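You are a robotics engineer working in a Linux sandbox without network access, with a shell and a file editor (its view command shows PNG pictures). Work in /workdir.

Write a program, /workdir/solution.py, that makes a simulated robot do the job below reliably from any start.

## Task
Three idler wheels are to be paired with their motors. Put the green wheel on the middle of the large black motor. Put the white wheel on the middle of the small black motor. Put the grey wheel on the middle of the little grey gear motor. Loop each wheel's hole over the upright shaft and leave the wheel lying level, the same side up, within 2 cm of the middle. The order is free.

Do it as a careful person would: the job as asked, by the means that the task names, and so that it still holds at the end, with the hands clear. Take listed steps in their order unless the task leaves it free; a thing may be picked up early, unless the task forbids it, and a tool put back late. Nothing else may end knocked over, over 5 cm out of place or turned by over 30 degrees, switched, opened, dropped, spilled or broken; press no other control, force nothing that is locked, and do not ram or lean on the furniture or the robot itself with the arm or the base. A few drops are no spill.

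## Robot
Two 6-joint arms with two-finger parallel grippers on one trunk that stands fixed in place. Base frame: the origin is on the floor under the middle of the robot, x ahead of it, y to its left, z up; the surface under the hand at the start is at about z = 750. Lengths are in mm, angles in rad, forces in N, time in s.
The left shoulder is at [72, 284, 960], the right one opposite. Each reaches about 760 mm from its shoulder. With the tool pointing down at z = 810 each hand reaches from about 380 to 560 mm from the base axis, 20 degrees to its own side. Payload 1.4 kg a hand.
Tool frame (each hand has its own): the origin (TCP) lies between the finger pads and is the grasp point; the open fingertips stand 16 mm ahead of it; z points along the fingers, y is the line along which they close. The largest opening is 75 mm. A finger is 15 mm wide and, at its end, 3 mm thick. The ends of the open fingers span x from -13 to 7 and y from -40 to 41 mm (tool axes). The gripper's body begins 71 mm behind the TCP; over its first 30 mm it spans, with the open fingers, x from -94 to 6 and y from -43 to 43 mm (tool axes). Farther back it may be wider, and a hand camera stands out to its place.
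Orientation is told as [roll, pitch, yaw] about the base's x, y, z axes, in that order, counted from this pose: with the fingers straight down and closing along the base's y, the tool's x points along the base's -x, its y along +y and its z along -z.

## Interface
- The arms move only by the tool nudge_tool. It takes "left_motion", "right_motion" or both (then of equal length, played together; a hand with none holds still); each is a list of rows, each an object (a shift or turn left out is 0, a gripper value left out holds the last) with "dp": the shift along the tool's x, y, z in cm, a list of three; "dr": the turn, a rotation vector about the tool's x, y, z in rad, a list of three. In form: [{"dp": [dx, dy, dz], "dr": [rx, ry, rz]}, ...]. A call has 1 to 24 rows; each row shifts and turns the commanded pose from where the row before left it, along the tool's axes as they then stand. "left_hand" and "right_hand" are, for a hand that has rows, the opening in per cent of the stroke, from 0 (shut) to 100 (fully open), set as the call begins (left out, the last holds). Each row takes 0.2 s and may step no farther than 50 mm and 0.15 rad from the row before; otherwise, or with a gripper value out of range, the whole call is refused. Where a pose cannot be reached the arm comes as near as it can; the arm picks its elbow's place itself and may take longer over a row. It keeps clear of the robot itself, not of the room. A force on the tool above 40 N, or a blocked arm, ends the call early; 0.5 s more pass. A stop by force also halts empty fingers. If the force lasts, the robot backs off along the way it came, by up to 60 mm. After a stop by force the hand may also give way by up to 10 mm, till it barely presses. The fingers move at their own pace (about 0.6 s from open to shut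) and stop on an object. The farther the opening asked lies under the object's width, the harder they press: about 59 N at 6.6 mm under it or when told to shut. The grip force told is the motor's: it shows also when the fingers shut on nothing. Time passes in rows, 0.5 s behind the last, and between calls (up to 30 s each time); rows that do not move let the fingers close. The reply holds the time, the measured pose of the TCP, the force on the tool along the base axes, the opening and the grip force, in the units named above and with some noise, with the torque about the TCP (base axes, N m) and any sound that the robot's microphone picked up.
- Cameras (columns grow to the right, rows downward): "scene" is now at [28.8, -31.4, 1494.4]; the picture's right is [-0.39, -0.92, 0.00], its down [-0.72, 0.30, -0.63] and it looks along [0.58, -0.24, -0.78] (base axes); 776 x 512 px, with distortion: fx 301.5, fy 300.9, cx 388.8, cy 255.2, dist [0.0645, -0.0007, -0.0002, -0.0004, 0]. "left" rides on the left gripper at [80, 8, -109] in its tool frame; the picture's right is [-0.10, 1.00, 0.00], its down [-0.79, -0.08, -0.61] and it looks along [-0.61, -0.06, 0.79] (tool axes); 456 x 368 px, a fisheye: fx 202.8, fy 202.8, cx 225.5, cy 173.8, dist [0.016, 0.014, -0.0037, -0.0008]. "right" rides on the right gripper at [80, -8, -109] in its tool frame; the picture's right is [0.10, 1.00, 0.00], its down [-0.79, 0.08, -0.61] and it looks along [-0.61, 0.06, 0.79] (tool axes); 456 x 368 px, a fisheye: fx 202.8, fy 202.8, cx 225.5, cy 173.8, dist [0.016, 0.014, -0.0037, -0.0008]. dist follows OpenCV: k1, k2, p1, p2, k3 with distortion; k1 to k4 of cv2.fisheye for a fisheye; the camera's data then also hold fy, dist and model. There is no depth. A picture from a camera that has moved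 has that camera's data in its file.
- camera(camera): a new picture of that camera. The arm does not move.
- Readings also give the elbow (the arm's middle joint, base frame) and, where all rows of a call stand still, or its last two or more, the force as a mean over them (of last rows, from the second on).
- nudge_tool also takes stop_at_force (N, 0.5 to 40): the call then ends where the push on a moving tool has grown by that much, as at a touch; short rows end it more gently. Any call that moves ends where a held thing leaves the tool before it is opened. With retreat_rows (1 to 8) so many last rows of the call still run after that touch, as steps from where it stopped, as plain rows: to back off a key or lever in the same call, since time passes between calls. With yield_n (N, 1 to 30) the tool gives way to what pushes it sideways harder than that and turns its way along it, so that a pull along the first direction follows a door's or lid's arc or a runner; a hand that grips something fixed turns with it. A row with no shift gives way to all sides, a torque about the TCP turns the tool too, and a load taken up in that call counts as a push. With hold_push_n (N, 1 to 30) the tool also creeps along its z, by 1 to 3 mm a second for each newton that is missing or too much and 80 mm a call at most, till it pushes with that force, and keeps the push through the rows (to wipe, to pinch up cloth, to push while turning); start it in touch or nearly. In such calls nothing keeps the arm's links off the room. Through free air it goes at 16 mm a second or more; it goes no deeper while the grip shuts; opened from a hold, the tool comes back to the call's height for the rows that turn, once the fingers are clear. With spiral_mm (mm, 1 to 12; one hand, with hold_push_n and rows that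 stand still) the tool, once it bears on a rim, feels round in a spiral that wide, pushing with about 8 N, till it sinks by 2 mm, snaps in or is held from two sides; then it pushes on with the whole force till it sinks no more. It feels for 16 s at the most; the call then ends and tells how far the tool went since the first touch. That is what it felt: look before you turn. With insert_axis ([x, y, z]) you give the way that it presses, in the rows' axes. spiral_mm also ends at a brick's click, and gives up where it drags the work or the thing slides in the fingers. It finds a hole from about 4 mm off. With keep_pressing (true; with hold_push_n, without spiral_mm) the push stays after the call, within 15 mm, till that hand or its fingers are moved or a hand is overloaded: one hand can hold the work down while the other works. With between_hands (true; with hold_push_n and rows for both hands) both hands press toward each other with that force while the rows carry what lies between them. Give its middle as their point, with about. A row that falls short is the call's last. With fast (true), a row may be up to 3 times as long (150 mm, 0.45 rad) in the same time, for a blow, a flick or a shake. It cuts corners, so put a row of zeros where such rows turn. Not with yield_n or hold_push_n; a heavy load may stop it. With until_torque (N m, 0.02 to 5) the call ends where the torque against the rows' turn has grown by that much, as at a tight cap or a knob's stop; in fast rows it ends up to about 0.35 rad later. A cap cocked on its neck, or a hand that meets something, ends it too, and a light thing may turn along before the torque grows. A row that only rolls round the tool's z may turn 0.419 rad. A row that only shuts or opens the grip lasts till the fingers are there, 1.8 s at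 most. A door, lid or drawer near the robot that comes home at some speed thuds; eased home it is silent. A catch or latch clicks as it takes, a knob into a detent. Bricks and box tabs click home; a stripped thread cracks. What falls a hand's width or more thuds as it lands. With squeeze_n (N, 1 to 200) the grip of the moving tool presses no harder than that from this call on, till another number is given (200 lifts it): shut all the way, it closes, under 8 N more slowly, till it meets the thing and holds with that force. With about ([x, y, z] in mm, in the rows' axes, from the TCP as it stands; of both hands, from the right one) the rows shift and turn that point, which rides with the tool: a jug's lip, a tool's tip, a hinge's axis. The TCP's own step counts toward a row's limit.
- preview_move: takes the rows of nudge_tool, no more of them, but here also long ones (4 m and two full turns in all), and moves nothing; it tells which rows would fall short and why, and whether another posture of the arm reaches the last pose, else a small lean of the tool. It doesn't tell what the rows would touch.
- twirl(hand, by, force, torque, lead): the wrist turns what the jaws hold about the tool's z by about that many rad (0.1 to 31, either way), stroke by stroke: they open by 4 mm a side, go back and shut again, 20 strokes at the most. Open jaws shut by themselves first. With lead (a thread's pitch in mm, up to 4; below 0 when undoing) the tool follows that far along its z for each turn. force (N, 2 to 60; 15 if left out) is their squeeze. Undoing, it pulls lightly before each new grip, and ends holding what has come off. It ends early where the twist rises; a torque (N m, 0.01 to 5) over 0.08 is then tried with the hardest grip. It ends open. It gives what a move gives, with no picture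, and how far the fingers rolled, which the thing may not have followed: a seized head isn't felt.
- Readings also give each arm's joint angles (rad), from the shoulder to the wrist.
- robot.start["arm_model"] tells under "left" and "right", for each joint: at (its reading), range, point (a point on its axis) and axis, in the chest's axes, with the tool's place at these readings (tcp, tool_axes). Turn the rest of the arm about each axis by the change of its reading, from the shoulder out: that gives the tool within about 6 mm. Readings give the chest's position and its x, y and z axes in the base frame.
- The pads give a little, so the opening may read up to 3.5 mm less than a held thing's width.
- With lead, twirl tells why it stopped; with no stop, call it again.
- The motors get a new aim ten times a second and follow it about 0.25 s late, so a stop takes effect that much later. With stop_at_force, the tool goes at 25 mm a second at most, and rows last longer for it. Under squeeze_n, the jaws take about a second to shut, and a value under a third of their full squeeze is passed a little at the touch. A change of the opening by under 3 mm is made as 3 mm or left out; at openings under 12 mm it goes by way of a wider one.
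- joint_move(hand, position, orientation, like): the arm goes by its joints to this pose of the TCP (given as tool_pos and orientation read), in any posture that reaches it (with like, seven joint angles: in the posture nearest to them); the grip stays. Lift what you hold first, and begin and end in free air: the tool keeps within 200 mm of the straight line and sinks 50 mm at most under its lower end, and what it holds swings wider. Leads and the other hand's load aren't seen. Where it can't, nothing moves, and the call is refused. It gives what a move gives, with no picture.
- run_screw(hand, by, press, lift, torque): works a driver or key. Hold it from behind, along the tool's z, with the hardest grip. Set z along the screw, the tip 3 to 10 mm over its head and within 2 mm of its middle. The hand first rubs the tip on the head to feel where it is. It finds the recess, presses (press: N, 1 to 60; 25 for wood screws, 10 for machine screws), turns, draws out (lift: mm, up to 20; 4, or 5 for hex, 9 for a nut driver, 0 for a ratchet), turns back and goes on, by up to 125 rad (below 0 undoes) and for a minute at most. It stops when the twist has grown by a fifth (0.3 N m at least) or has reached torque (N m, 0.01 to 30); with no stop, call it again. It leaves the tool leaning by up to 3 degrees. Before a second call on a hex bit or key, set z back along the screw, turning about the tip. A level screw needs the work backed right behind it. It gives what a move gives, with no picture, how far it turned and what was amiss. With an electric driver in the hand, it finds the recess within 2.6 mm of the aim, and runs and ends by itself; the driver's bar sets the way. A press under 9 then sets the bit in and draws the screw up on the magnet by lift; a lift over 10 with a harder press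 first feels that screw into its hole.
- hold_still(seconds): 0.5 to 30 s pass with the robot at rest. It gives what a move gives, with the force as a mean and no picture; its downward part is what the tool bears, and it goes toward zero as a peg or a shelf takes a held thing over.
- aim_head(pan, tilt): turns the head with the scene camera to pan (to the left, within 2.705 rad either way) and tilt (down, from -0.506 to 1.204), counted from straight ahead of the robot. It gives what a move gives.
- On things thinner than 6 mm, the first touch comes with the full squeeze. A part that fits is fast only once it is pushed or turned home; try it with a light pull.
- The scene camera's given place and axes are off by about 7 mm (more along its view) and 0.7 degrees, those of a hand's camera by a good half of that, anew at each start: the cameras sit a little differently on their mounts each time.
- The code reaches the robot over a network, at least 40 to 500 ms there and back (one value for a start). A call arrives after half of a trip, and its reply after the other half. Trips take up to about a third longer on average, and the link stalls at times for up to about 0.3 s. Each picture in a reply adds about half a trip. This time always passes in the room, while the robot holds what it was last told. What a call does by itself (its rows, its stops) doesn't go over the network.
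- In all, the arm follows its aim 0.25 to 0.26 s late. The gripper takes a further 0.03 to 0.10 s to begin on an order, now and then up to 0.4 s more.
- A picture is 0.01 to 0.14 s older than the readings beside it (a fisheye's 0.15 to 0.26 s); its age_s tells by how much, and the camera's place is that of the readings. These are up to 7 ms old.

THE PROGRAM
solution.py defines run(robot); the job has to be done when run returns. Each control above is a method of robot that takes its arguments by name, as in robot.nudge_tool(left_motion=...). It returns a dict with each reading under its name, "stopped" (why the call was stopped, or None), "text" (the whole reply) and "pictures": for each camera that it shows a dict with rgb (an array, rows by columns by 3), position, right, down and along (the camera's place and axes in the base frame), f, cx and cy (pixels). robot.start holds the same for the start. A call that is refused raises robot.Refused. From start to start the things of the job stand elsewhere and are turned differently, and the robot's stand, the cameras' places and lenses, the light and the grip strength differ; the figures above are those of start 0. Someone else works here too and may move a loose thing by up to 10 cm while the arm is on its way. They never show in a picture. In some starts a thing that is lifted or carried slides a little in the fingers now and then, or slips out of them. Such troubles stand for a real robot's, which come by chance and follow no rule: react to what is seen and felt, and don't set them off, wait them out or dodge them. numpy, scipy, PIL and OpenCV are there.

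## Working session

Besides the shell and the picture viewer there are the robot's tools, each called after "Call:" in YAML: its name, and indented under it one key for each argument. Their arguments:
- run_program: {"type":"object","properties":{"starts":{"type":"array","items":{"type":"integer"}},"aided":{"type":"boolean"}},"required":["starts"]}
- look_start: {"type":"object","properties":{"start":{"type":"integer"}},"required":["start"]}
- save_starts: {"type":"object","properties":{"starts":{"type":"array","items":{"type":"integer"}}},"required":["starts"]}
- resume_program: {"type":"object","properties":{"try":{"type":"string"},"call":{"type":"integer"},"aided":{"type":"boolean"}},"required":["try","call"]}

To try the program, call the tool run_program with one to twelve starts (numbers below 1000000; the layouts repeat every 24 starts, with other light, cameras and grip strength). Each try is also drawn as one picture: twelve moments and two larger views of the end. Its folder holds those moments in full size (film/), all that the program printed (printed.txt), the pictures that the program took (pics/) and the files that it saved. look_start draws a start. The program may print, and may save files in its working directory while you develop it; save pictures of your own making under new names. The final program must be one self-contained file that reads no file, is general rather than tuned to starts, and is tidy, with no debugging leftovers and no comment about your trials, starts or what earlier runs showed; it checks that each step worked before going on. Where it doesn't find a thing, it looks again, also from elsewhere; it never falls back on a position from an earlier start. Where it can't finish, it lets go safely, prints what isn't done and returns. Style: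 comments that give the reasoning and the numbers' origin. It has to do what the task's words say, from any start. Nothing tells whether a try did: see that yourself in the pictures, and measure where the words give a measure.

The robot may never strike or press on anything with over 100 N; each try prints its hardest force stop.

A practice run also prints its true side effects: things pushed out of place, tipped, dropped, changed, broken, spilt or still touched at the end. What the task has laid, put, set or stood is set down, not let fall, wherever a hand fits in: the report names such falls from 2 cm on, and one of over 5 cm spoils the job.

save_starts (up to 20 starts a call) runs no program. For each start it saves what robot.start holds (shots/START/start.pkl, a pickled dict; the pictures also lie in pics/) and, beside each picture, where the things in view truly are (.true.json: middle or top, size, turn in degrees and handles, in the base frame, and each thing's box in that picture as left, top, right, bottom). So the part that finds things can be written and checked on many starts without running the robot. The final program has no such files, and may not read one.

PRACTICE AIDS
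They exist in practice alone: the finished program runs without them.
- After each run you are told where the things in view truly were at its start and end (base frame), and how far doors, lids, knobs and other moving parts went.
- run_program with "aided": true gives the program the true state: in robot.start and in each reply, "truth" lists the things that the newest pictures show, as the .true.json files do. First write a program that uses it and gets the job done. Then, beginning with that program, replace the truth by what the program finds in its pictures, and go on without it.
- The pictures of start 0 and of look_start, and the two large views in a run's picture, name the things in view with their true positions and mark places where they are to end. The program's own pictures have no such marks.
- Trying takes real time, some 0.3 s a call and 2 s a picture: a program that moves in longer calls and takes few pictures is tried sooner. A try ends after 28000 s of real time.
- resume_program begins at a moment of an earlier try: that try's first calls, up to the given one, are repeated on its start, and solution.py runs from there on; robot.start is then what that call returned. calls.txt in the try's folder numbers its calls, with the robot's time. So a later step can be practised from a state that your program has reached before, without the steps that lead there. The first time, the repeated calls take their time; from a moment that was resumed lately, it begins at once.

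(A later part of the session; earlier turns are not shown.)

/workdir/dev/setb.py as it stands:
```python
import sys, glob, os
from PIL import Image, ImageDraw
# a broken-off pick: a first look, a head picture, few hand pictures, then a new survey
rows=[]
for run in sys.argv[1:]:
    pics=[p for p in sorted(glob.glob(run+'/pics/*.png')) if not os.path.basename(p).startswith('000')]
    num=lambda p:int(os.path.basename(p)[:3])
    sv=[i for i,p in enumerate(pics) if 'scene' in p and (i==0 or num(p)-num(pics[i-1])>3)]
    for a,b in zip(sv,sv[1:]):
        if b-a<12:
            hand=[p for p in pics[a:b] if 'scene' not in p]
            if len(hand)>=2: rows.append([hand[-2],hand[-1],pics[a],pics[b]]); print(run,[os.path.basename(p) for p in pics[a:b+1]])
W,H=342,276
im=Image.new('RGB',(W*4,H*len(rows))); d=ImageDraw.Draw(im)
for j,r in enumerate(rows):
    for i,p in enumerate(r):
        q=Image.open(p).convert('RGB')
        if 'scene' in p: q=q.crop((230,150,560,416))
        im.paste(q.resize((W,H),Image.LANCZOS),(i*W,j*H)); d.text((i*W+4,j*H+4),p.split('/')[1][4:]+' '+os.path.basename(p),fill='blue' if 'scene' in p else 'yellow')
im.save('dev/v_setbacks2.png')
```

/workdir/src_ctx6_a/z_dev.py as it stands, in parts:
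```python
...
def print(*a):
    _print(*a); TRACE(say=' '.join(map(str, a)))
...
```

Call:
run_program:
  starts: [260,261,262,263,264,265,266,267,268,269,270,271]

```text
start 260: the program ran to its end; ended at 218 s after 169 calls; force stops 0; side effects: none; picture: runs/031_start260/film.png
truly, at the start (base frame, mm): green idler wheel middle [444.0, -243.0, 756.0], turned -41.0 degrees; large stepper motor middle [374.0, -407.0, 775.0], turned -96.0 degrees; white idler wheel middle [294.0, -115.0, 756.0], turned 46.0 degrees; small stepper motor marked x middle [543.0, -167.0, 770.0], turned -147.0 degrees; grey idler wheel middle [384.0, -93.0, 756.0], turned 120.0 degrees; small gear motor middle [509.0, -67.0, 763.0], turned 20.0 degrees; tight bore of the white idler wheel middle [294.0, -115.0, 758.0], slid to 0.0 (shut 0.0, open 5.0); large stepper motor shaft middle [374.0, -402.0, 809.0], turned to 0.0 degrees (shut 0.0, open 360.0); black cable clip middle [334.0, -229.0, 755.0], turned 63.0 degrees; brown prototype board middle [350.0, -287.0, 752.0], turned 59.0 degrees; yellow motor strap middle [344.0, -361.0, 752.0], turned 58.0 degrees; boom signal wire middle [535.0, -433.0, 980.0]; boom servo wire middle [547.0, -438.0, 966.0]; boom forearm middle [517.0, -508.0, 1056.0], turned to 0.0 degrees (shut 0.0, open 25.0); boom video cable middle [581.0, -444.0, 980.0]; boom upper link middle [512.0, -539.0, 987.0], turned to -0.0 degrees (shut 0.0, open 20.0)
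truly, at the end (base frame, mm): green idler wheel middle [373.0, -401.0, 807.0], turned -67.0 degrees; large stepper motor middle [374.0, -407.0, 775.0], turned -96.0 degrees; white idler wheel middle [546.0, -166.0, 796.0], turned 11.0 degrees; small stepper motor marked x middle [543.0, -167.0, 770.0], turned -147.0 degrees; grey idler wheel middle [508.0, -65.0, 779.0], turned 114.0 degrees; small gear motor middle [509.0, -67.0, 763.0], turned 20.0 degrees; large stepper motor shaft middle [374.0, -402.0, 809.0], turned to -0.0 degrees (shut 0.0, open 360.0); yellow motor strap middle [344.0, -361.0, 752.0], turned 58.0 degrees; boom upper link middle [512.0, -539.0, 987.0], turned to -0.0 degrees (shut 0.0, open 20.0); boom forearm middle [517.0, -508.0, 1056.0], turned to 0.0 degrees (shut 0.0, open 25.0); brown prototype board middle [350.0, -287.0, 752.0], turned 59.0 degrees; boom signal wire middle [535.0, -433.0, 980.0]; boom servo wire middle [547.0, -438.0, 966.0]; black cable clip middle [334.0, -229.0, 755.0], turned 63.0 degrees; water bottle middle [310.0, -800.0, 854.0], turned 90.0 degrees; boom turntable middle [557.0, -449.0, 852.0], turned to -0.0 degrees (shut 0.0, open 20.0)
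truly, parts that move: tight bore of the white idler wheel slides from 0 (shut) to 5 (open) mm: 0 at the start, 0 to 0 on the way, 0 at the end; large stepper motor shaft turns from 0 (shut) to 360 (open) degrees: 0 at the start, 0 to 0 on the way, -0 at the end; boom forearm turns from 0 (shut) to 25 (open) degrees: 0 at the start, 0 to 0 on the way, 0 at the end; boom upper link turns from 0 (shut) to 20 (open) degrees: -0 at the start, -0 to -0 on the way, -0 at the end; boom turntable turns from 0 (shut) to 20 (open) degrees: -0 at the start, -0 to -0 on the way, -0 at the end; tight bore of the green idler wheel slides from 0 (shut) to 5 (open) mm: 0 at the start, 0 to 0 on the way, 0 at the end; tight bore of the grey idler wheel slides from 0 (shut) to 5 (open) mm: 0 at the start, 0 to 0 on the way, 0 at the end; gear motor shaft turns from 0 (shut) to 360 (open) degrees: 0 at the start, 0 to 0 on the way, -0 at the end
The green wheel lies on the large motor.
The grey wheel lies on the gear motor.
The white wheel lies on the small motor.

start 261: the program ran to its end; ended at 249 s after 167 calls; force stops 0; side effects: none; picture: runs/031_start261/film.png
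truly, at the start (base frame, mm): green idler wheel middle [455.0, -109.0, 756.0], turned -172.0 degrees; large stepper motor middle [342.0, -210.0, 775.0], turned 72.0 degrees; white idler wheel middle [479.0, 38.0, 756.0], turned -164.0 degrees; small stepper motor marked x middle [575.0, -115.0, 770.0], turned 72.0 degrees; grey idler wheel middle [364.0, 265.0, 756.0], turned -85.0 degrees; small gear motor middle [591.0, 81.0, 763.0], turned 137.0 degrees; black cable clip middle [351.0, -4.0, 755.0], turned 63.0 degrees; tight bore of the grey idler wheel middle [364.0, 265.0, 758.0], slid to 0.0 (shut 0.0, open 5.0); tight bore of the white idler wheel middle [479.0, 38.0, 758.0], slid to 0.0 (shut 0.0, open 5.0); bottle cap middle [360.0, -700.0, 966.0], turned 90.0 degrees; brown prototype board middle [366.0, -62.0, 752.0], turned 59.0 degrees; water bottle middle [360.0, -700.0, 854.0], turned 90.0 degrees; boom upper link middle [562.0, -439.0, 987.0], turned to -0.0 degrees (shut 0.0, open 20.0); yellow motor strap middle [365.0, -138.0, 752.0], turned 63.0 degrees; tight bore of the green idler wheel middle [455.0, -109.0, 758.0], slid to 0.0 (shut 0.0, open 5.0); large stepper motor shaft middle [341.0, -214.0, 809.0], turned to 0.0 degrees (shut 0.0, open 360.0)
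truly, at the end (base frame, mm): green idler wheel middle [340.0, -213.0, 807.0], turned -166.0 degrees; large stepper motor middle [342.0, -210.0, 775.0], turned 72.0 degrees; white idler wheel middle [571.0, -119.0, 796.0], turned 177.0 degrees; small stepper motor marked x middle [575.0, -115.0, 770.0], turned 72.0 degrees; grey idler wheel middle [590.0, 79.0, 779.0], turned -101.0 degrees; small gear motor middle [591.0, 81.0, 763.0], turned 137.0 degrees; water bottle middle [360.0, -700.0, 854.0], turned 90.0 degrees; tight bore of the green idler wheel middle [340.0, -213.0, 809.0], slid to 0.0 (shut 0.0, open 5.0); large stepper motor shaft middle [341.0, -214.0, 809.0], turned to 0.0 degrees (shut 0.0, open 360.0); boom upper link middle [562.0, -439.0, 987.0], turned to -0.0 degrees (shut 0.0, open 20.0); boom forearm middle [567.0, -408.0, 1056.0], turned to 0.0 degrees (shut 0.0, open 25.0); boom signal wire middle [585.0, -333.0, 980.0]; boom servo wire middle [597.0, -338.0, 966.0]; yellow motor strap middle [365.0, -138.0, 752.0], turned 63.0 degrees
truly, parts that move: tight bore of the grey idler wheel slides from 0 (shut) to 5 (open) mm: 0 at the start, 0 to 0 on the way, 0 at the end; tight bore of the white idler wheel slides from 0 (shut) to 5 (open) mm: 0 at the start, 0 to 0 on the way, 0 at the end; boom upper link turns from 0 (shut) to 20 (open) degrees: -0 at the start, -0 to -0 on the way, -0 at the end; tight bore of the green idler wheel slides from 0 (shut) to 5 (open) mm: 0 at the start, 0 to 0 on the way, 0 at the end; large stepper motor shaft turns from 0 (shut) to 360 (open) degrees: 0 at the start, 0 to 0 on the way, 0 at the end; boom forearm turns from 0 (shut) to 25 (open) degrees: 0 at the start, 0 to 0 on the way, 0 at the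 end; boom turntable turns from 0 (shut) to 20 (open) degrees: -0 at the start, -0 to -0 on the way, -0 at the end; gear motor shaft turns from 0 (shut) to 360 (open) degrees: 0 at the start, 0 to 0 on the way, 0 at the end
The white wheel lies on the small motor.
The green wheel lies on the large motor.
The grey wheel lies on the gear motor.

start 262: the program ran to its end; ended at 248 s after 200 calls; force stops 0; side effects: none; picture: runs/031_start262/film.png
truly, at the start (base frame, mm): green idler wheel middle [552.0, -118.0, 756.0], turned 113.0 degrees; large stepper motor middle [340.0, -165.0, 775.0], turned -107.0 degrees; white idler wheel middle [362.0, 174.0, 756.0], turned 170.0 degrees; small stepper motor marked x middle [635.0, 93.0, 770.0], turned -62.0 degrees; grey idler wheel middle [472.0, 258.0, 756.0], turned -1.0 degrees; small gear motor middle [589.0, 219.0, 763.0], turned -92.0 degrees; boom upper link middle [512.0, -489.0, 987.0], turned to -0.0 degrees (shut 0.0, open 20.0); boom forearm middle [517.0, -458.0, 1056.0], turned to 0.0 degrees (shut 0.0, open 25.0); boom signal wire middle [535.0, -383.0, 980.0]; boom servo wire middle [547.0, -388.0, 966.0]; black cable clip middle [334.0, 54.0, 755.0], turned 63.0 degrees; boom video cable middle [581.0, -394.0, 980.0]; boom turntable middle [557.0, -399.0, 852.0], turned to -0.0 degrees (shut 0.0, open 20.0); bottle cap middle [310.0, -750.0, 966.0], turned 90.0 degrees; brown prototype board middle [350.0, -4.0, 752.0], turned 59.0 degrees; large stepper motor shaft middle [341.0, -160.0, 809.0], turned to 0.0 degrees (shut 0.0, open 360.0)
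truly, at the end (base frame, mm): green idler wheel middle [341.0, -160.0, 807.0], turned 114.0 degrees; large stepper motor middle [340.0, -165.0, 775.0], turned -107.0 degrees; white idler wheel middle [633.0, 98.0, 796.0], turned 173.0 degrees; small stepper motor marked x middle [635.0, 93.0, 770.0], turned -62.0 degrees; grey idler wheel middle [591.0, 219.0, 779.0], turned -6.0 degrees; small gear motor middle [588.0, 219.0, 763.0], turned -92.0 degrees; water bottle middle [310.0, -750.0, 854.0], turned 90.0 degrees; boom upper link middle [512.0, -489.0, 987.0], turned to -0.0 degrees (shut 0.0, open 20.0); boom forearm middle [517.0, -458.0, 1056.0], turned to 0.0 degrees (shut 0.0, open 25.0); boom signal wire middle [535.0, -383.0, 980.0]; boom servo wire middle [547.0, -388.0, 966.0]; tight bore of the green idler wheel middle [341.0, -160.0, 809.0], slid to 0.0 (shut 0.0, open 5.0); large stepper motor shaft middle [341.0, -160.0, 809.0], turned to 0.0 degrees (shut 0.0, open 360.0); boom turntable middle [557.0, -399.0, 852.0], turned to -0.0 degrees (shut 0.0, open 20.0); boom video cable middle [581.0, -394.0, 980.0]; red link wire middle [567.0, -542.0, 822.0]
truly, parts that move: boom upper link turns from 0 (shut) to 20 (open) degrees: -0 at the start, -0 to -0 on the way, -0 at the end; boom forearm turns from 0 (shut) to 25 (open) degrees: 0 at the start, 0 to 0 on the way, 0 at the end; boom turntable turns from 0 (shut) to 20 (open) degrees: -0 at the start, -0 to -0 on the way, -0 at the end; large stepper motor shaft turns from 0 (shut) to 360 (open) degrees: 0 at the start, 0 to 0 on the way, 0 at the end; camera head turns from 0 (shut) to 40 (open) degrees: 0 at the start, 0 to 0 on the way, 0 at the end; lens focus ring turns from 0 (shut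) to 120 (open) degrees: 0 at the start, 0 to 0 on the way, 0 at the end; tight bore of the green idler wheel slides from 0 (shut) to 5 (open) mm: 0 at the start, 0 to 0 on the way, 0 at the end; tight bore of the grey idler wheel slides from 0 (shut) to 5 (open) mm: 0 at the start, 0 to 0 on the way, 0 at the end
Setback: the green wheel is not where it just was.
The green wheel lies on the large motor.
The grey wheel lies on the gear motor.
The white wheel lies on the small motor.

start 263: the simulator could not run this start; take another

start 264: the program ran to its end; ended at 241 s after 185 calls; force stops 0; side effects: none; picture: runs/031_start264/film.png
truly, at the start (base frame, mm): green idler wheel middle [578.0, -292.0, 756.0], turned 134.0 degrees; large stepper motor middle [344.0, -439.0, 775.0], turned -86.0 degrees; white idler wheel middle [455.0, -235.0, 756.0], turned -161.0 degrees; small stepper motor marked x middle [655.0, -190.0, 770.0], turned -94.0 degrees; grey idler wheel middle [456.0, -127.0, 756.0], turned 88.0 degrees; small gear motor middle [618.0, 26.0, 763.0], turned 99.0 degrees; large stepper motor shaft middle [343.0, -435.0, 809.0], turned to 0.0 degrees (shut 0.0, open 360.0); brown prototype board middle [350.0, -267.0, 752.0], turned 59.0 degrees; yellow motor strap middle [348.0, -343.0, 752.0], turned 63.0 degrees; black cable clip middle [334.0, -209.0, 755.0], turned 63.0 degrees; boom signal wire middle [535.0, -383.0, 980.0]; boom servo wire middle [547.0, -388.0, 966.0]; boom forearm middle [517.0, -458.0, 1056.0], turned to 0.0 degrees (shut 0.0, open 25.0); boom upper link middle [512.0, -489.0, 987.0], turned to -0.0 degrees (shut 0.0, open 20.0); boom video cable middle [581.0, -394.0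, 980.0]; boom turntable middle [557.0, -399.0, 852.0], turned to -0.0 degrees (shut 0.0, open 20.0)
truly, at the end (base frame, mm): green idler wheel middle [344.0, -434.0, 807.0], turned 180.0 degrees; large stepper motor middle [344.0, -439.0, 775.0], turned -86.0 degrees; white idler wheel middle [654.0, -186.0, 796.0], turned -160.0 degrees; small stepper motor marked x middle [655.0, -190.0, 770.0], turned -94.0 degrees; grey idler wheel middle [618.0, 25.0, 779.0], turned 125.0 degrees; small gear motor middle [619.0, 26.0, 763.0], turned 98.0 degrees; large stepper motor shaft middle [343.0, -435.0, 809.0], turned to -0.0 degrees (shut 0.0, open 360.0); tight bore of the green idler wheel middle [344.0, -434.0, 809.0], slid to 0.0 (shut 0.0, open 5.0); yellow motor strap middle [348.0, -343.0, 752.0], turned 63.0 degrees; boom upper link middle [512.0, -489.0, 987.0], turned to -0.0 degrees (shut 0.0, open 20.0); boom forearm middle [517.0, -458.0, 1056.0], turned to 0.0 degrees (shut 0.0, open 25.0); water bottle middle [310.0, -750.0, 854.0], turned 90.0 degrees; brown prototype board middle [350.0, -267.0, 752.0], turned 59.0 degrees; boom signal wire middle [535.0, -383.0, 980.0]; boom servo wire middle [547.0, -388.0, 966.0]; black cable clip middle [334.0, -209.0, 755.0], turned 63.0 degrees
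truly, parts that move: large stepper motor shaft turns from 0 (shut) to 360 (open) degrees: 0 at the start, 0 to 0 on the way, -0 at the end; boom forearm turns from 0 (shut) to 25 (open) degrees: 0 at the start, 0 to 0 on the way, 0 at the end; boom upper link turns from 0 (shut) to 20 (open) degrees: -0 at the start, -0 to -0 on the way, -0 at the end; boom turntable turns from 0 (shut) to 20 (open) degrees: -0 at the start, -0 to -0 on the way, -0 at the end; gear motor shaft turns from 0 (shut) to 360 (open) degrees: 0 at the start, 0 to 0 on the way, 0 at the end; tight bore of the grey idler wheel slides from 0 (shut) to 5 (open) mm: 0 at the start, 0 to 0 on the way, 0 at the end; tight bore of the white idler wheel slides from 0 (shut) to 5 (open) mm: 0 at the start, 0 to 0 on the way, 0 at the end; shaft of the small stepper motor marked x turns from 0 (shut) to 360 (open) degrees: -0 at the start, -0 to -0 on the way, 0 at the end
The grey wheel lies on the gear motor.
The white wheel lies on the small motor.
The green wheel lies on the large motor.

start 265: the program ran to its end; ended at 222 s after 173 calls; force stops 0; side effects: none; picture: runs/031_start265/film.png
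truly, at the start (base frame, mm): green idler wheel middle [576.0, -126.0, 756.0], turned -7.0 degrees; large stepper motor middle [325.0, 47.0, 775.0], turned 91.0 degrees; white idler wheel middle [467.0, 89.0, 756.0], turned 73.0 degrees; small stepper motor marked x middle [575.0, -48.0, 770.0], turned 46.0 degrees; grey idler wheel middle [522.0, 275.0, 756.0], turned 162.0 degrees; small gear motor middle [673.0, 133.0, 763.0], turned 83.0 degrees; bottle cap middle [360.0, -700.0, 966.0], turned 90.0 degrees; boom upper link middle [562.0, -439.0, 987.0], turned to -0.0 degrees (shut 0.0, open 20.0); water bottle middle [360.0, -700.0, 854.0], turned 90.0 degrees; tight bore of the white idler wheel middle [467.0, 89.0, 758.0], slid to 0.0 (shut 0.0, open 5.0); large stepper motor shaft middle [325.0, 43.0, 809.0], turned to 0.0 degrees (shut 0.0, open 360.0); black cable clip middle [384.0, 58.0, 755.0], turned 63.0 degrees; boom forearm middle [567.0, -408.0, 1056.0], turned to 0.0 degrees (shut 0.0, open 25.0); boom signal wire middle [585.0, -333.0, 980.0]; red link wire middle [617.0, -492.0, 822.0]; boom servo wire middle [597.0, -338.0, 966.0]
truly, at the end (base frame, mm): green idler wheel middle [324.0, 42.0, 807.0], turned 12.0 degrees; large stepper motor middle [325.0, 48.0, 775.0], turned 91.0 degrees; white idler wheel middle [571.0, -49.0, 796.0], turned 66.0 degrees; small stepper motor marked x middle [575.0, -48.0, 770.0], turned 46.0 degrees; grey idler wheel middle [672.0, 134.0, 779.0], turned 149.0 degrees; small gear motor middle [673.0, 133.0, 763.0], turned 83.0 degrees; water bottle middle [360.0, -700.0, 854.0], turned 90.0 degrees; boom upper link middle [562.0, -439.0, 987.0], turned to -0.0 degrees (shut 0.0, open 20.0); boom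 forearm middle [567.0, -408.0, 1056.0], turned to 0.0 degrees (shut 0.0, open 25.0); boom signal wire middle [585.0, -333.0, 980.0]; boom servo wire middle [597.0, -338.0, 966.0]; boom turntable middle [607.0, -349.0, 852.0], turned to -0.0 degrees (shut 0.0, open 20.0); red link wire middle [617.0, -492.0, 822.0]; black base cable middle [598.0, -435.0, 781.0]; grey motor cable middle [619.0, -446.0, 816.0]
truly, parts that move: boom upper link turns from 0 (shut) to 20 (open) degrees: -0 at the start, -0 to -0 on the way, -0 at the end; tight bore of the white idler wheel slides from 0 (shut) to 5 (open) mm: 0 at the start, 0 to 0 on the way, 0 at the end; large stepper motor shaft turns from 0 (shut) to 360 (open) degrees: 0 at the start, 0 to 0 on the way, -0 at the end; boom forearm turns from 0 (shut) to 25 (open) degrees: 0 at the start, 0 to 0 on the way, 0 at the end; boom turntable turns from 0 (shut) to 20 (open) degrees: -0 at the start, -0 to -0 on the way, -0 at the end; gear motor shaft turns from 0 (shut) to 360 (open) degrees: 0 at the start, 0 to 0 on the way, -0 at the end; tight bore of the grey idler wheel slides from 0 (shut) to 5 (open) mm: 0 at the start, 0 to 0 on the way, 0 at the end; shaft of the small stepper motor marked x turns from 0 (shut) to 360 (open) degrees: 0 at the start, 0 to 0 on the way, -0 at the end
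The white wheel lies on the small motor.
The grey wheel lies on the gear motor.
The green wheel lies on the large motor.

start 266: the program ran to its end; ended at 233 s after 182 calls; force stops 0; side effects: none; picture: runs/031_start266/film.png
truly, at the start (base frame, mm): green idler wheel middle [456.0, -265.0, 756.0], turned -8.0 degrees; large stepper motor middle [367.0, -276.0, 775.0], turned 164.0 degrees; white idler wheel middle [408.0, -85.0, 756.0], turned -11.0 degrees; small stepper motor marked x middle [585.0, -86.0, 770.0], turned -155.0 degrees; grey idler wheel middle [421.0, 163.0, 756.0], turned 171.0 degrees; small gear motor middle [520.0, 108.0, 763.0], turned -27.0 degrees; large stepper motor shaft middle [371.0, -277.0, 809.0], turned to 0.0 degrees (shut 0.0, open 360.0); yellow motor strap middle [348.0, -206.0, 752.0], turned 63.0 degrees; brown prototype board middle [350.0, -130.0, 752.0], turned 59.0 degrees; black cable clip middle [334.0, -72.0, 755.0], turned 63.0 degrees; tight bore of the grey idler wheel middle [421.0, 163.0, 758.0], slid to 0.0 (shut 0.0, open 5.0); boom signal wire middle [535.0, -333.0, 980.0]; gear motor shaft middle [521.0, 110.0, 783.0], turned to 0.0 degrees (shut 0.0, open 360.0); boom servo wire middle [547.0, -338.0, 966.0]; boom turntable middle [557.0, -349.0, 852.0], turned to -0.0 degrees (shut 0.0, open 20.0); boom video cable middle [581.0, -344.0, 980.0]
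truly, at the end (base frame, mm): green idler wheel middle [371.0, -276.0, 807.0], turned 20.0 degrees; large stepper motor middle [367.0, -276.0, 775.0], turned 164.0 degrees; white idler wheel middle [589.0, -84.0, 796.0], turned -20.0 degrees; small stepper motor marked x middle [585.0, -86.0, 770.0], turned -156.0 degrees; grey idler wheel middle [524.0, 109.0, 779.0], turned 169.0 degrees; small gear motor middle [523.0, 108.0, 763.0], turned -28.0 degrees; water bottle middle [310.0, -700.0, 854.0], turned 90.0 degrees; large stepper motor shaft middle [371.0, -277.0, 809.0], turned to -0.0 degrees (shut 0.0, open 360.0); tight bore of the green idler wheel middle [371.0, -276.0, 809.0], slid to 0.0 (shut 0.0, open 5.0); boom upper link middle [512.0, -439.0, 987.0], turned to -0.0 degrees (shut 0.0, open 20.0); boom forearm middle [517.0, -408.0, 1056.0], turned to 0.0 degrees (shut 0.0, open 25.0); boom signal wire middle [535.0, -333.0, 980.0]; boom servo wire middle [547.0, -338.0, 966.0]; yellow motor strap middle [348.0, -206.0, 752.0], turned 63.0 degrees; boom turntable middle [557.0, -349.0, 852.0], turned to -0.0 degrees (shut 0.0, open 20.0); red link wire middle [567.0, -492.0, 822.0]
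truly, parts that move: large stepper motor shaft turns from 0 (shut) to 360 (open) degrees: 0 at the start, 0 to 0 on the way, -0 at the end; tight bore of the grey idler wheel slides from 0 (shut) to 5 (open) mm: 0 at the start, 0 to 0 on the way, 0 at the end; gear motor shaft turns from 0 (shut) to 360 (open) degrees: 0 at the start, 0 to 0 on the way, 0 at the end; boom turntable turns from 0 (shut) to 20 (open) degrees: -0 at the start, -0 to -0 on the way, -0 at the end; boom forearm turns from 0 (shut) to 25 (open) degrees: 0 at the start, 0 to 0 on the way, 0 at the end; boom upper link turns from 0 (shut) to 20 (open) degrees: -0 at the start, -0 to -0 on the way, -0 at the end; tight bore of the white idler wheel slides from 0 (shut) to 5 (open) mm: 0 at the start, 0 to 0 on the way, 0 at the end; tight bore of the green idler wheel slides from 0 (shut) to 5 (open) mm: 0 at the start, 0 to 0 on the way, 0 at the end
The white wheel lies on the small motor.
The grey wheel lies on the gear motor.
The green wheel lies on the large motor.

start 267: the program ran to its end; ended at 251 s after 192 calls; force stops 0; side effects: none; picture: runs/031_start267/film.png
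truly, at the start (base frame, mm): green idler wheel middle [617.0, 306.0, 756.0], turned 21.0 degrees; large stepper motor middle [567.0, 135.0, 775.0], turned 23.0 degrees; white idler wheel middle [402.0, 416.0, 756.0], turned 23.0 degrees; small stepper motor marked x middle [539.0, 400.0, 770.0], turned -30.0 degrees; grey idler wheel middle [242.0, 369.0, 756.0], turned 5.0 degrees; small gear motor middle [489.0, 535.0, 763.0], turned -81.0 degrees; tight bore of the grey idler wheel middle [242.0, 369.0, 758.0], slid to 0.0 (shut 0.0, open 5.0); black cable clip middle [386.0, 228.0, 755.0], turned 108.0 degrees; brown prototype board middle [438.0, 198.0, 752.0], turned 104.0 degrees; yellow motor strap middle [491.0, 143.0, 752.0], turned 108.0 degrees; gear motor shaft middle [490.0, 535.0, 783.0], turned to 0.0 degrees (shut 0.0, open 360.0); boom signal wire middle [684.0, 213.0, 980.0]
truly, at the end (base frame, mm): green idler wheel middle [562.0, 133.0, 807.0], turned 16.0 degrees; large stepper motor middle [567.0, 135.0, 775.0], turned 23.0 degrees; white idler wheel middle [536.0, 402.0, 796.0], turned 10.0 degrees; small stepper motor marked x middle [539.0, 400.0, 770.0], turned -30.0 degrees; grey idler wheel middle [492.0, 536.0, 779.0], turned -48.0 degrees; small gear motor middle [490.0, 536.0, 763.0], turned -81.0 degrees; gear motor shaft middle [492.0, 536.0, 783.0], turned to 0.0 degrees (shut 0.0, open 360.0); tight bore of the grey idler wheel middle [492.0, 536.0, 782.0], slid to 0.0 (shut 0.0, open 5.0); black cable clip middle [386.0, 228.0, 755.0], turned 108.0 degrees; shaft of the small stepper motor marked x middle [535.0, 402.0, 800.0], turned to 0.0 degrees (shut 0.0, open 360.0); tight bore of the white idler wheel middle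 [536.0, 402.0, 798.0], slid to 0.0 (shut 0.0, open 5.0); brown prototype board middle [438.0, 198.0, 752.0], turned 104.0 degrees
truly, parts that move: tight bore of the grey idler wheel slides from 0 (shut) to 5 (open) mm: 0 at the start, 0 to 0 on the way, 0 at the end; gear motor shaft turns from 0 (shut) to 360 (open) degrees: 0 at the start, 0 to 0 on the way, 0 at the end; tight bore of the white idler wheel slides from 0 (shut) to 5 (open) mm: 0 at the start, 0 to 0 on the way, 0 at the end; large stepper motor shaft turns from 0 (shut) to 360 (open) degrees: 0 at the start, 0 to 0 on the way, 0 at the end; lens focus ring turns from 0 (shut) to 120 (open) degrees: 0 at the start, 0 to 0 on the way, 0 at the end; camera head turns from 0 (shut) to 40 (open) degrees: 0 at the start, 0 to 0 on the way, 0 at the end; boom turntable turns from 0 (shut) to 20 (open) degrees: -0 at the start, -0 to -0 on the way, -0 at the end; shaft of the small stepper motor marked x turns from 0 (shut) to 360 (open) degrees: -0 at the start, -0 to -0 on the way, 0 at the end
Setback: the white wheel is not where it just was.
The white wheel lies on the small motor.
The green wheel lies on the large motor.
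The grey wheel lies on the gear motor.

start 268: the program ran to its end; ended at 287 s after 191 calls; force stops 0; side effects: none; picture: runs/031_start268/film.png
truly, at the start (base frame, mm): green idler wheel middle [622.0, -296.0, 756.0], turned -91.0 degrees; large stepper motor middle [377.0, -355.0, 775.0], turned -36.0 degrees; white idler wheel middle [407.0, -88.0, 756.0], turned -67.0 degrees; small stepper motor marked x middle [611.0, -185.0, 770.0], turned 28.0 degrees; grey idler wheel middle [580.0, 77.0, 756.0], turned -152.0 degrees; small gear motor middle [674.0, -1.0, 763.0], turned 15.0 degrees; large stepper motor shaft middle [373.0, -352.0, 809.0], turned to 0.0 degrees (shut 0.0, open 360.0); tight bore of the white idler wheel middle [407.0, -88.0, 758.0], slid to 0.0 (shut 0.0, open 5.0); black cable clip middle [434.0, -187.0, 755.0], turned 63.0 degrees; brown prototype board middle [450.0, -245.0, 752.0], turned 59.0 degrees; yellow motor strap middle [448.0, -321.0, 752.0], turned 63.0 degrees; boom signal wire middle [635.0, -383.0, 980.0]; boom servo wire middle [647.0, -388.0, 966.0]; boom forearm middle [617.0, -458.0, 1056.0], turned to 0.0 degrees (shut 0.0, open 25.0); gear motor shaft middle [674.0, 1.0, 783.0], turned to 0.0 degrees (shut 0.0, open 360.0); boom upper link middle [612.0, -489.0, 987.0], turned to -0.0 degrees (shut 0.0, open 20.0)
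truly, at the end (base frame, mm): green idler wheel middle [373.0, -351.0, 807.0], turned -101.0 degrees; large stepper motor middle [377.0, -355.0, 775.0], turned -36.0 degrees; white idler wheel middle [606.0, -186.0, 796.0], turned -102.0 degrees; small stepper motor marked x middle [611.0, -185.0, 770.0], turned 28.0 degrees; grey idler wheel middle [674.0, 0.0, 779.0], turned -157.0 degrees; small gear motor middle [674.0, -1.0, 763.0], turned 16.0 degrees; large stepper motor shaft middle [373.0, -352.0, 809.0], turned to -0.0 degrees (shut 0.0, open 360.0); tight bore of the green idler wheel middle [373.0, -351.0, 809.0], slid to 0.0 (shut 0.0, open 5.0); yellow motor strap middle [448.0, -321.0, 752.0], turned 63.0 degrees; water bottle middle [410.0, -750.0, 854.0], turned 90.0 degrees; brown prototype board middle [450.0, -245.0, 752.0], turned 59.0 degrees; boom upper link middle [612.0, -489.0, 987.0], turned to -0.0 degrees (shut 0.0, open 20.0); boom forearm middle [617.0, -458.0, 1056.0], turned to 0.0 degrees (shut 0.0, open 25.0); black cable clip middle [434.0, -187.0, 755.0], turned 63.0 degrees; boom signal wire middle [635.0, -383.0, 980.0]
truly, parts that move: large stepper motor shaft turns from 0 (shut) to 360 (open) degrees: 0 at the start, 0 to 0 on the way, -0 at the end; tight bore of the white idler wheel slides from 0 (shut) to 5 (open) mm: 0 at the start, 0 to 0 on the way, 0 at the end; boom forearm turns from 0 (shut) to 25 (open) degrees: 0 at the start, 0 to 0 on the way, 0 at the end; gear motor shaft turns from 0 (shut) to 360 (open) degrees: 0 at the start, 0 to 0 on the way, -0 at the end; boom upper link turns from 0 (shut) to 20 (open) degrees: -0 at the start, -0 to -0 on the way, -0 at the end; boom turntable turns from 0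 (shut) to 20 (open) degrees: -0 at the start, -0 to -0 on the way, -0 at the end; shaft of the small stepper motor marked x turns from 0 (shut) to 360 (open) degrees: -0 at the start, -0 to -0 on the way, 0 at the end; tight bore of the green idler wheel slides from 0 (shut) to 5 (open) mm: 0 at the start, 0 to 0 on the way, 0 at the end
The white wheel lies on the small motor.
The grey wheel lies on the gear motor.
The green wheel lies on the large motor.

start 269: the program ran to its end; ended at 259 s after 200 calls; force stops 0; side effects: none; picture: runs/031_start269/film.png
truly, at the start (base frame, mm): green idler wheel middle [482.0, -32.0, 756.0], turned -23.0 degrees; large stepper motor middle [329.0, 45.0, 775.0], turned -20.0 degrees; white idler wheel middle [515.0, 207.0, 756.0], turned 137.0 degrees; small stepper motor marked x middle [607.0, 219.0, 770.0], turned 52.0 degrees; grey idler wheel middle [512.0, 480.0, 756.0], turned 127.0 degrees; small gear motor middle [598.0, 296.0, 763.0], turned 90.0 degrees; boom upper link middle [562.0, -439.0, 987.0], turned to -0.0 degrees (shut 0.0, open 20.0); boom signal wire middle [585.0, -333.0, 980.0]; boom forearm middle [567.0, -408.0, 1056.0], turned to 0.0 degrees (shut 0.0, open 25.0); boom servo wire middle [597.0, -338.0, 966.0]; gear motor shaft middle [596.0, 296.0, 783.0], turned to 0.0 degrees (shut 0.0, open 360.0); boom turntable middle [607.0, -349.0, 852.0], turned to -0.0 degrees (shut 0.0, open 20.0); short grey cable middle [605.0, -410.0, 812.0]; black cable clip middle [384.0, 143.0, 755.0], turned 63.0 degrees; boom video cable middle [631.0, -344.0, 980.0]; press lever middle [666.0, 530.0, 1031.0], turned to -0.0 degrees (shut 0.0, open 125.0)
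truly, at the end (base frame, mm): green idler wheel middle [325.0, 48.0, 807.0], turned -28.0 degrees; large stepper motor middle [329.0, 45.0, 775.0], turned -20.0 degrees; white idler wheel middle [605.0, 216.0, 796.0], turned 134.0 degrees; small stepper motor marked x middle [607.0, 219.0, 770.0], turned 52.0 degrees; grey idler wheel middle [599.0, 295.0, 779.0], turned 62.0 degrees; small gear motor middle [600.0, 296.0, 763.0], turned 90.0 degrees; bottle cap middle [360.0, -700.0, 966.0], turned 90.0 degrees; water bottle middle [360.0, -700.0, 854.0], turned 90.0 degrees; boom upper link middle [562.0, -439.0, 987.0], turned to -0.0 degrees (shut 0.0, open 20.0); boom forearm middle [567.0, -408.0, 1056.0], turned to 0.0 degrees (shut 0.0, open 25.0); boom signal wire middle [585.0, -333.0, 980.0]; boom servo wire middle [597.0, -338.0, 966.0]; black cable clip middle [384.0, 143.0, 755.0], turned 63.0 degrees; boom turntable middle [607.0, -349.0, 852.0], turned to -0.0 degrees (shut 0.0, open 20.0); black base cable middle [598.0, -435.0, 781.0]; red link wire middle [617.0, -492.0, 822.0]
truly, parts that move: boom upper link turns from 0 (shut) to 20 (open) degrees: -0 at the start, -0 to -0 on the way, -0 at the end; boom forearm turns from 0 (shut) to 25 (open) degrees: 0 at the start, 0 to 0 on the way, 0 at the end; gear motor shaft turns from 0 (shut) to 360 (open) degrees: 0 at the start, 0 to 0 on the way, 0 at the end; boom turntable turns from 0 (shut) to 20 (open) degrees: -0 at the start, -0 to -0 on the way, -0 at the end; press lever turns from 0 (shut) to 125 (open) degrees: -0 at the start, -0 to -0 on the way, -0 at the end; large stepper motor shaft turns from 0 (shut) to 360 (open) degrees: 0 at the start, 0 to 0 on the way, 0 at the end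; tight bore of the green idler wheel slides from 0 (shut) to 5 (open) mm: 0 at the start, 0 to 0 on the way, 0 at the end; tight bore of the white idler wheel slides from 0 (shut) to 5 (open) mm: 0 at the start, 0 to 0 on the way, 0 at the end
Setback: the white wheel is not where it just was.
The white wheel lies on the small motor.
The green wheel lies on the large motor.
The grey wheel lies on the gear motor.

start 270: the program ran to its end; ended at 249 s after 182 calls; force stops 0; side effects: none; picture: runs/031_start270/film.png
truly, at the start (base frame, mm): green idler wheel middle [606.0, -287.0, 756.0], turned -89.0 degrees; large stepper motor middle [434.0, -339.0, 775.0], turned 110.0 degrees; white idler wheel middle [421.0, -17.0, 756.0], turned -70.0 degrees; small stepper motor marked x middle [674.0, -32.0, 770.0], turned -107.0 degrees; grey idler wheel middle [401.0, 117.0, 756.0], turned -25.0 degrees; small gear motor middle [553.0, -111.0, 763.0], turned 180.0 degrees; black cable clip middle [384.0, -134.0, 755.0], turned 63.0 degrees; bottle cap middle [360.0, -750.0, 966.0], turned 90.0 degrees; brown prototype board middle [400.0, -192.0, 752.0], turned 59.0 degrees; water bottle middle [360.0, -750.0, 854.0], turned 90.0 degrees; large stepper motor shaft middle [436.0, -343.0, 809.0], turned to 0.0 degrees (shut 0.0, open 360.0); boom upper link middle [562.0, -489.0, 987.0], turned to -0.0 degrees (shut 0.0, open 20.0); gear motor shaft middle [553.0, -113.0, 783.0], turned to 0.0 degrees (shut 0.0, open 360.0); boom forearm middle [567.0, -458.0, 1056.0], turned to 0.0 degrees (shut 0.0, open 25.0); yellow motor strap middle [398.0, -268.0, 752.0], turned 63.0 degrees; boom signal wire middle [585.0, -383.0, 980.0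]
truly, at the end (base frame, mm): green idler wheel middle [436.0, -342.0, 807.0], turned -55.0 degrees; large stepper motor middle [434.0, -339.0, 775.0], turned 110.0 degrees; white idler wheel middle [677.0, -29.0, 796.0], turned -115.0 degrees; small stepper motor marked x middle [674.0, -32.0, 770.0], turned -106.0 degrees; grey idler wheel middle [552.0, -113.0, 779.0], turned -69.0 degrees; small gear motor middle [552.0, -111.0, 763.0], turned 179.0 degrees; large stepper motor shaft middle [436.0, -343.0, 809.0], turned to -0.0 degrees (shut 0.0, open 360.0); water bottle middle [360.0, -750.0, 854.0], turned 90.0 degrees; boom upper link middle [562.0, -489.0, 987.0], turned to -0.0 degrees (shut 0.0, open 20.0); yellow motor strap middle [398.0, -268.0, 752.0], turned 63.0 degrees; boom forearm middle [567.0, -458.0, 1056.0], turned to 0.0 degrees (shut 0.0, open 25.0); boom signal wire middle [585.0, -383.0, 980.0]; boom servo wire middle [597.0, -388.0, 966.0]; brown prototype board middle [400.0, -192.0, 752.0], turned 59.0 degrees; boom turntable middle [607.0, -399.0, 852.0], turned to -0.0 degrees (shut 0.0, open 20.0); boom video cable middle [631.0, -394.0, 980.0]
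truly, parts that move: large stepper motor shaft turns from 0 (shut) to 360 (open) degrees: 0 at the start, 0 to 0 on the way, -0 at the end; boom upper link turns from 0 (shut) to 20 (open) degrees: -0 at the start, -0 to -0 on the way, -0 at the end; gear motor shaft turns from 0 (shut) to 360 (open) degrees: 0 at the start, 0 to 0 on the way, -0 at the end; boom forearm turns from 0 (shut) to 25 (open) degrees: 0 at the start, 0 to 0 on the way, 0 at the end; boom turntable turns from 0 (shut) to 20 (open) degrees: -0 at the start, -0 to -0 on the way, -0 at the end; tight bore of the grey idler wheel slides from 0 (shut) to 5 (open) mm: 0 at the start, 0 to 0 on the way, 0 at the end; tight bore of the white idler wheel slides from 0 (shut) to 5 (open) mm: 0 at the start, 0 to 0 on the way, 0 at the end; shaft of the small stepper motor marked x turns from 0 (shut) to 360 (open) degrees: -0 at the start, -0 to -0 on the way, -0 at the end
The grey wheel lies on the gear motor.
The white wheel lies on the small motor.
The green wheel lies on the large motor.

start 271: the program ran to its end; ended at 287 s after 179 calls; force stops 0; side effects: none; picture: runs/031_start271/film.png
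truly, at the start (base frame, mm): green idler wheel middle [481.0, -287.0, 756.0], turned -110.0 degrees; large stepper motor middle [278.0, -400.0, 775.0], turned -52.0 degrees; white idler wheel middle [443.0, -157.0, 756.0], turned 156.0 degrees; small stepper motor marked x middle [560.0, -119.0, 770.0], turned 44.0 degrees; grey idler wheel middle [379.0, 77.0, 756.0], turned -142.0 degrees; small gear motor middle [514.0, -28.0, 763.0], turned 95.0 degrees; large stepper motor shaft middle [275.0, -396.0, 809.0], turned to 0.0 degrees (shut 0.0, open 360.0); bottle cap middle [310.0, -750.0, 966.0], turned 90.0 degrees; water bottle middle [310.0, -750.0, 854.0], turned 90.0 degrees; boom upper link middle [512.0, -489.0, 987.0], turned to -0.0 degrees (shut 0.0, open 20.0); black cable clip middle [334.0, -230.0, 755.0], turned 63.0 degrees; boom forearm middle [517.0, -458.0, 1056.0], turned to 0.0 degrees (shut 0.0, open 25.0); yellow motor strap middle [348.0, -364.0, 752.0], turned 63.0 degrees; boom signal wire middle [535.0, -383.0, 980.0]; boom servo wire middle [547.0, -388.0, 966.0]; brown prototype board middle [350.0, -288.0, 752.0], turned 59.0 degrees
truly, at the end (base frame, mm): green idler wheel middle [274.0, -395.0, 807.0], turned -166.0 degrees; large stepper motor middle [278.0, -400.0, 775.0], turned -52.0 degrees; white idler wheel middle [559.0, -120.0, 796.0], turned 155.0 degrees; small stepper motor marked x middle [560.0, -119.0, 770.0], turned 44.0 degrees; grey idler wheel middle [512.0, -29.0, 779.0], turned -175.0 degrees; small gear motor middle [514.0, -28.0, 763.0], turned 95.0 degrees; tight bore of the green idler wheel middle [274.0, -395.0, 809.0], slid to 0.0 (shut 0.0, open 5.0); large stepper motor shaft middle [275.0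, -396.0, 809.0], turned to 0.0 degrees (shut 0.0, open 360.0); yellow motor strap middle [348.0, -364.0, 752.0], turned 63.0 degrees; boom upper link middle [512.0, -489.0, 987.0], turned to -0.0 degrees (shut 0.0, open 20.0); water bottle middle [310.0, -750.0, 854.0], turned 90.0 degrees; boom forearm middle [517.0, -458.0, 1056.0], turned to 0.0 degrees (shut 0.0, open 25.0); brown prototype board middle [350.0, -288.0, 752.0], turned 59.0 degrees; boom signal wire middle [535.0, -383.0, 980.0]; boom servo wire middle [547.0, -388.0, 966.0]; black cable clip middle [334.0, -230.0, 755.0], turned 63.0 degrees
truly, parts that move: large stepper motor shaft turns from 0 (shut) to 360 (open) degrees: 0 at the start, 0 to 0 on the way, 0 at the end; boom upper link turns from 0 (shut) to 20 (open) degrees: -0 at the start, -0 to -0 on the way, -0 at the end; boom forearm turns from 0 (shut) to 25 (open) degrees: 0 at the start, 0 to 0 on the way, 0 at the end; boom turntable turns from 0 (shut) to 20 (open) degrees: -0 at the start, -0 to -0 on the way, -0 at the end; camera head turns from 0 (shut) to 40 (open) degrees: 0 at the start, 0 to 0 on the way, 0 at the end; tight bore of the white idler wheel slides from 0 (shut) to 5 (open) mm: 0 at the start, 0 to 0 on the way, 0 at the end; tight bore of the green idler wheel slides from 0 (shut) to 5 (open) mm: 0 at the start, 0 to 0 on the way, 0 at the end; gear motor shaft turns from 0 (shut) to 360 (open) degrees: 0 at the start, 0 to 0 on the way, 0 at the end
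The white wheel lies on the small motor.
The grey wheel lies on the gear motor.
The green wheel lies on the large motor.
```

Call:
run_program:
  starts: [287]

```text
start 287: the program ran to its end; ended at 282 s after 178 calls; force stops 0; side effects: none; picture: runs/032_start287/film.png
truly, at the start (base frame, mm): green idler wheel middle [569.0, -238.0, 756.0], turned 32.0 degrees; large stepper motor middle [378.0, -320.0, 775.0], turned 38.0 degrees; white idler wheel middle [396.0, 16.0, 756.0], turned 157.0 degrees; small stepper motor marked x middle [561.0, -49.0, 770.0], turned -83.0 degrees; grey idler wheel middle [408.0, 118.0, 756.0], turned -30.0 degrees; small gear motor middle [551.0, 68.0, 763.0], turned 22.0 degrees; large stepper motor shaft middle [374.0, -323.0, 809.0], turned to 0.0 degrees (shut 0.0, open 360.0); boom signal wire middle [535.0, -333.0, 980.0]; boom servo wire middle [547.0, -338.0, 966.0]; yellow motor strap middle [348.0, -254.0, 752.0], turned 63.0 degrees; brown prototype board middle [350.0, -178.0, 752.0], turned 59.0 degrees; boom forearm middle [517.0, -408.0, 1056.0], turned to 0.0 degrees (shut 0.0, open 25.0); black cable clip middle [334.0, -120.0, 755.0], turned 63.0 degrees; boom upper link middle [512.0, -439.0, 987.0], turned to -0.0 degrees (shut 0.0, open 20.0); boom video cable middle [581.0, -344.0, 980.0]; boom turntable middle [557.0, -349.0, 852.0], turned to -0.0 degrees (shut 0.0, open 20.0)
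truly, at the end (base frame, mm): green idler wheel middle [376.0, -322.0, 807.0], turned 93.0 degrees; large stepper motor middle [378.0, -320.0, 775.0], turned 38.0 degrees; white idler wheel middle [561.0, -44.0, 796.0], turned 129.0 degrees; small stepper motor marked x middle [561.0, -49.0, 770.0], turned -83.0 degrees; grey idler wheel middle [550.0, 69.0, 779.0], turned -29.0 degrees; small gear motor middle [551.0, 68.0, 763.0], turned 22.0 degrees; large stepper motor shaft middle [374.0, -323.0, 809.0], turned to 0.0 degrees (shut 0.0, open 360.0); tight bore of the green idler wheel middle [376.0, -322.0, 809.0], slid to 0.0 (shut 0.0, open 5.0); water bottle middle [310.0, -700.0, 854.0], turned 90.0 degrees; boom upper link middle [512.0, -439.0, 987.0], turned to -0.0 degrees (shut 0.0, open 20.0); boom forearm middle [517.0, -408.0, 1056.0], turned to 0.0 degrees (shut 0.0, open 25.0); yellow motor strap middle [348.0, -254.0, 752.0], turned 63.0 degrees; boom signal wire middle [535.0, -333.0, 980.0]; boom servo wire middle [547.0, -338.0, 966.0]; brown prototype board middle [350.0, -178.0, 752.0], turned 59.0 degrees; boom turntable middle [557.0, -349.0, 852.0], turned to -0.0 degrees (shut 0.0, open 20.0)
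truly, parts that move: large stepper motor shaft turns from 0 (shut) to 360 (open) degrees: 0 at the start, 0 to 0 on the way, 0 at the end; boom forearm turns from 0 (shut) to 25 (open) degrees: 0 at the start, 0 to 0 on the way, 0 at the end; boom upper link turns from 0 (shut) to 20 (open) degrees: -0 at the start, -0 to -0 on the way, -0 at the end; boom turntable turns from 0 (shut) to 20 (open) degrees: -0 at the start, -0 to -0 on the way, -0 at the end; gear motor shaft turns from 0 (shut) to 360 (open) degrees: 0 at the start, 0 to 0 on the way, -0 at the end; tight bore of the grey idler wheel slides from 0 (shut) to 5 (open) mm: 0 at the start, 0 to 0 on the way, 0 at the end; tight bore of the white idler wheel slides from 0 (shut) to 5 (open) mm: 0 at the start, 0 to 0 on the way, 0 at the end; shaft of the small stepper motor marked x turns from 0 (shut) to 360 (open) degrees: -0 at the start, -0 to -0 on the way, 0 at the end
The grey wheel lies on the gear motor.
The white wheel lies on the small motor.
The green wheel lies on the large motor.
```

```bash
cd /workdir && python3 dev/tries.py runs/030* runs/031* runs/032*; python3 dev/setb.py runs/030* runs/031* runs/032*; ls runs | tail -14; python3 -c "
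from PIL import Image; print(Image.open('dev/v_setbacks2.png').size)"
```

```text
green [(1, 24)] []
grey [(1, 24)] []
white [(1, 24)] []
runs/030_start253 ['009_scene.png', '016_left.png', '017_scene.png', '019_left.png', '031_scene.png']
runs/030_start254 ['138_scene.png', '144_right.png', '145_scene.png', '147_right.png', '159_scene.png']
runs/030_start255 ['075_scene.png', '082_left.png', '083_scene.png', '085_left.png', '094_scene.png']
runs/030_start256 ['007_scene.png', '014_right.png', '015_scene.png', '017_right.png', '030_scene.png']
runs/030_start258 ['152_scene.png', '158_left.png', '159_scene.png', '161_left.png', '171_scene.png']
runs/030_start259 ['072_scene.png', '079_left.png', '080_scene.png', '082_left.png', '092_scene.png']
runs/031_start262 ['006_scene.png', '013_right.png', '014_scene.png', '016_right.png', '028_scene.png']
runs/031_start267 ['009_scene.png', '015_left.png', '016_scene.png', '018_left.png', '028_scene.png']
runs/031_start269 ['008_scene.png', '015_left.png', '016_scene.png', '018_left.png', '031_scene.png']
030_start258
030_start259
031_start260
031_start261
031_start262
031_start264
031_start265
031_start266
031_start267
031_start268
031_start269
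031_start270
031_start271
032_start287
(1368, 2484)
```

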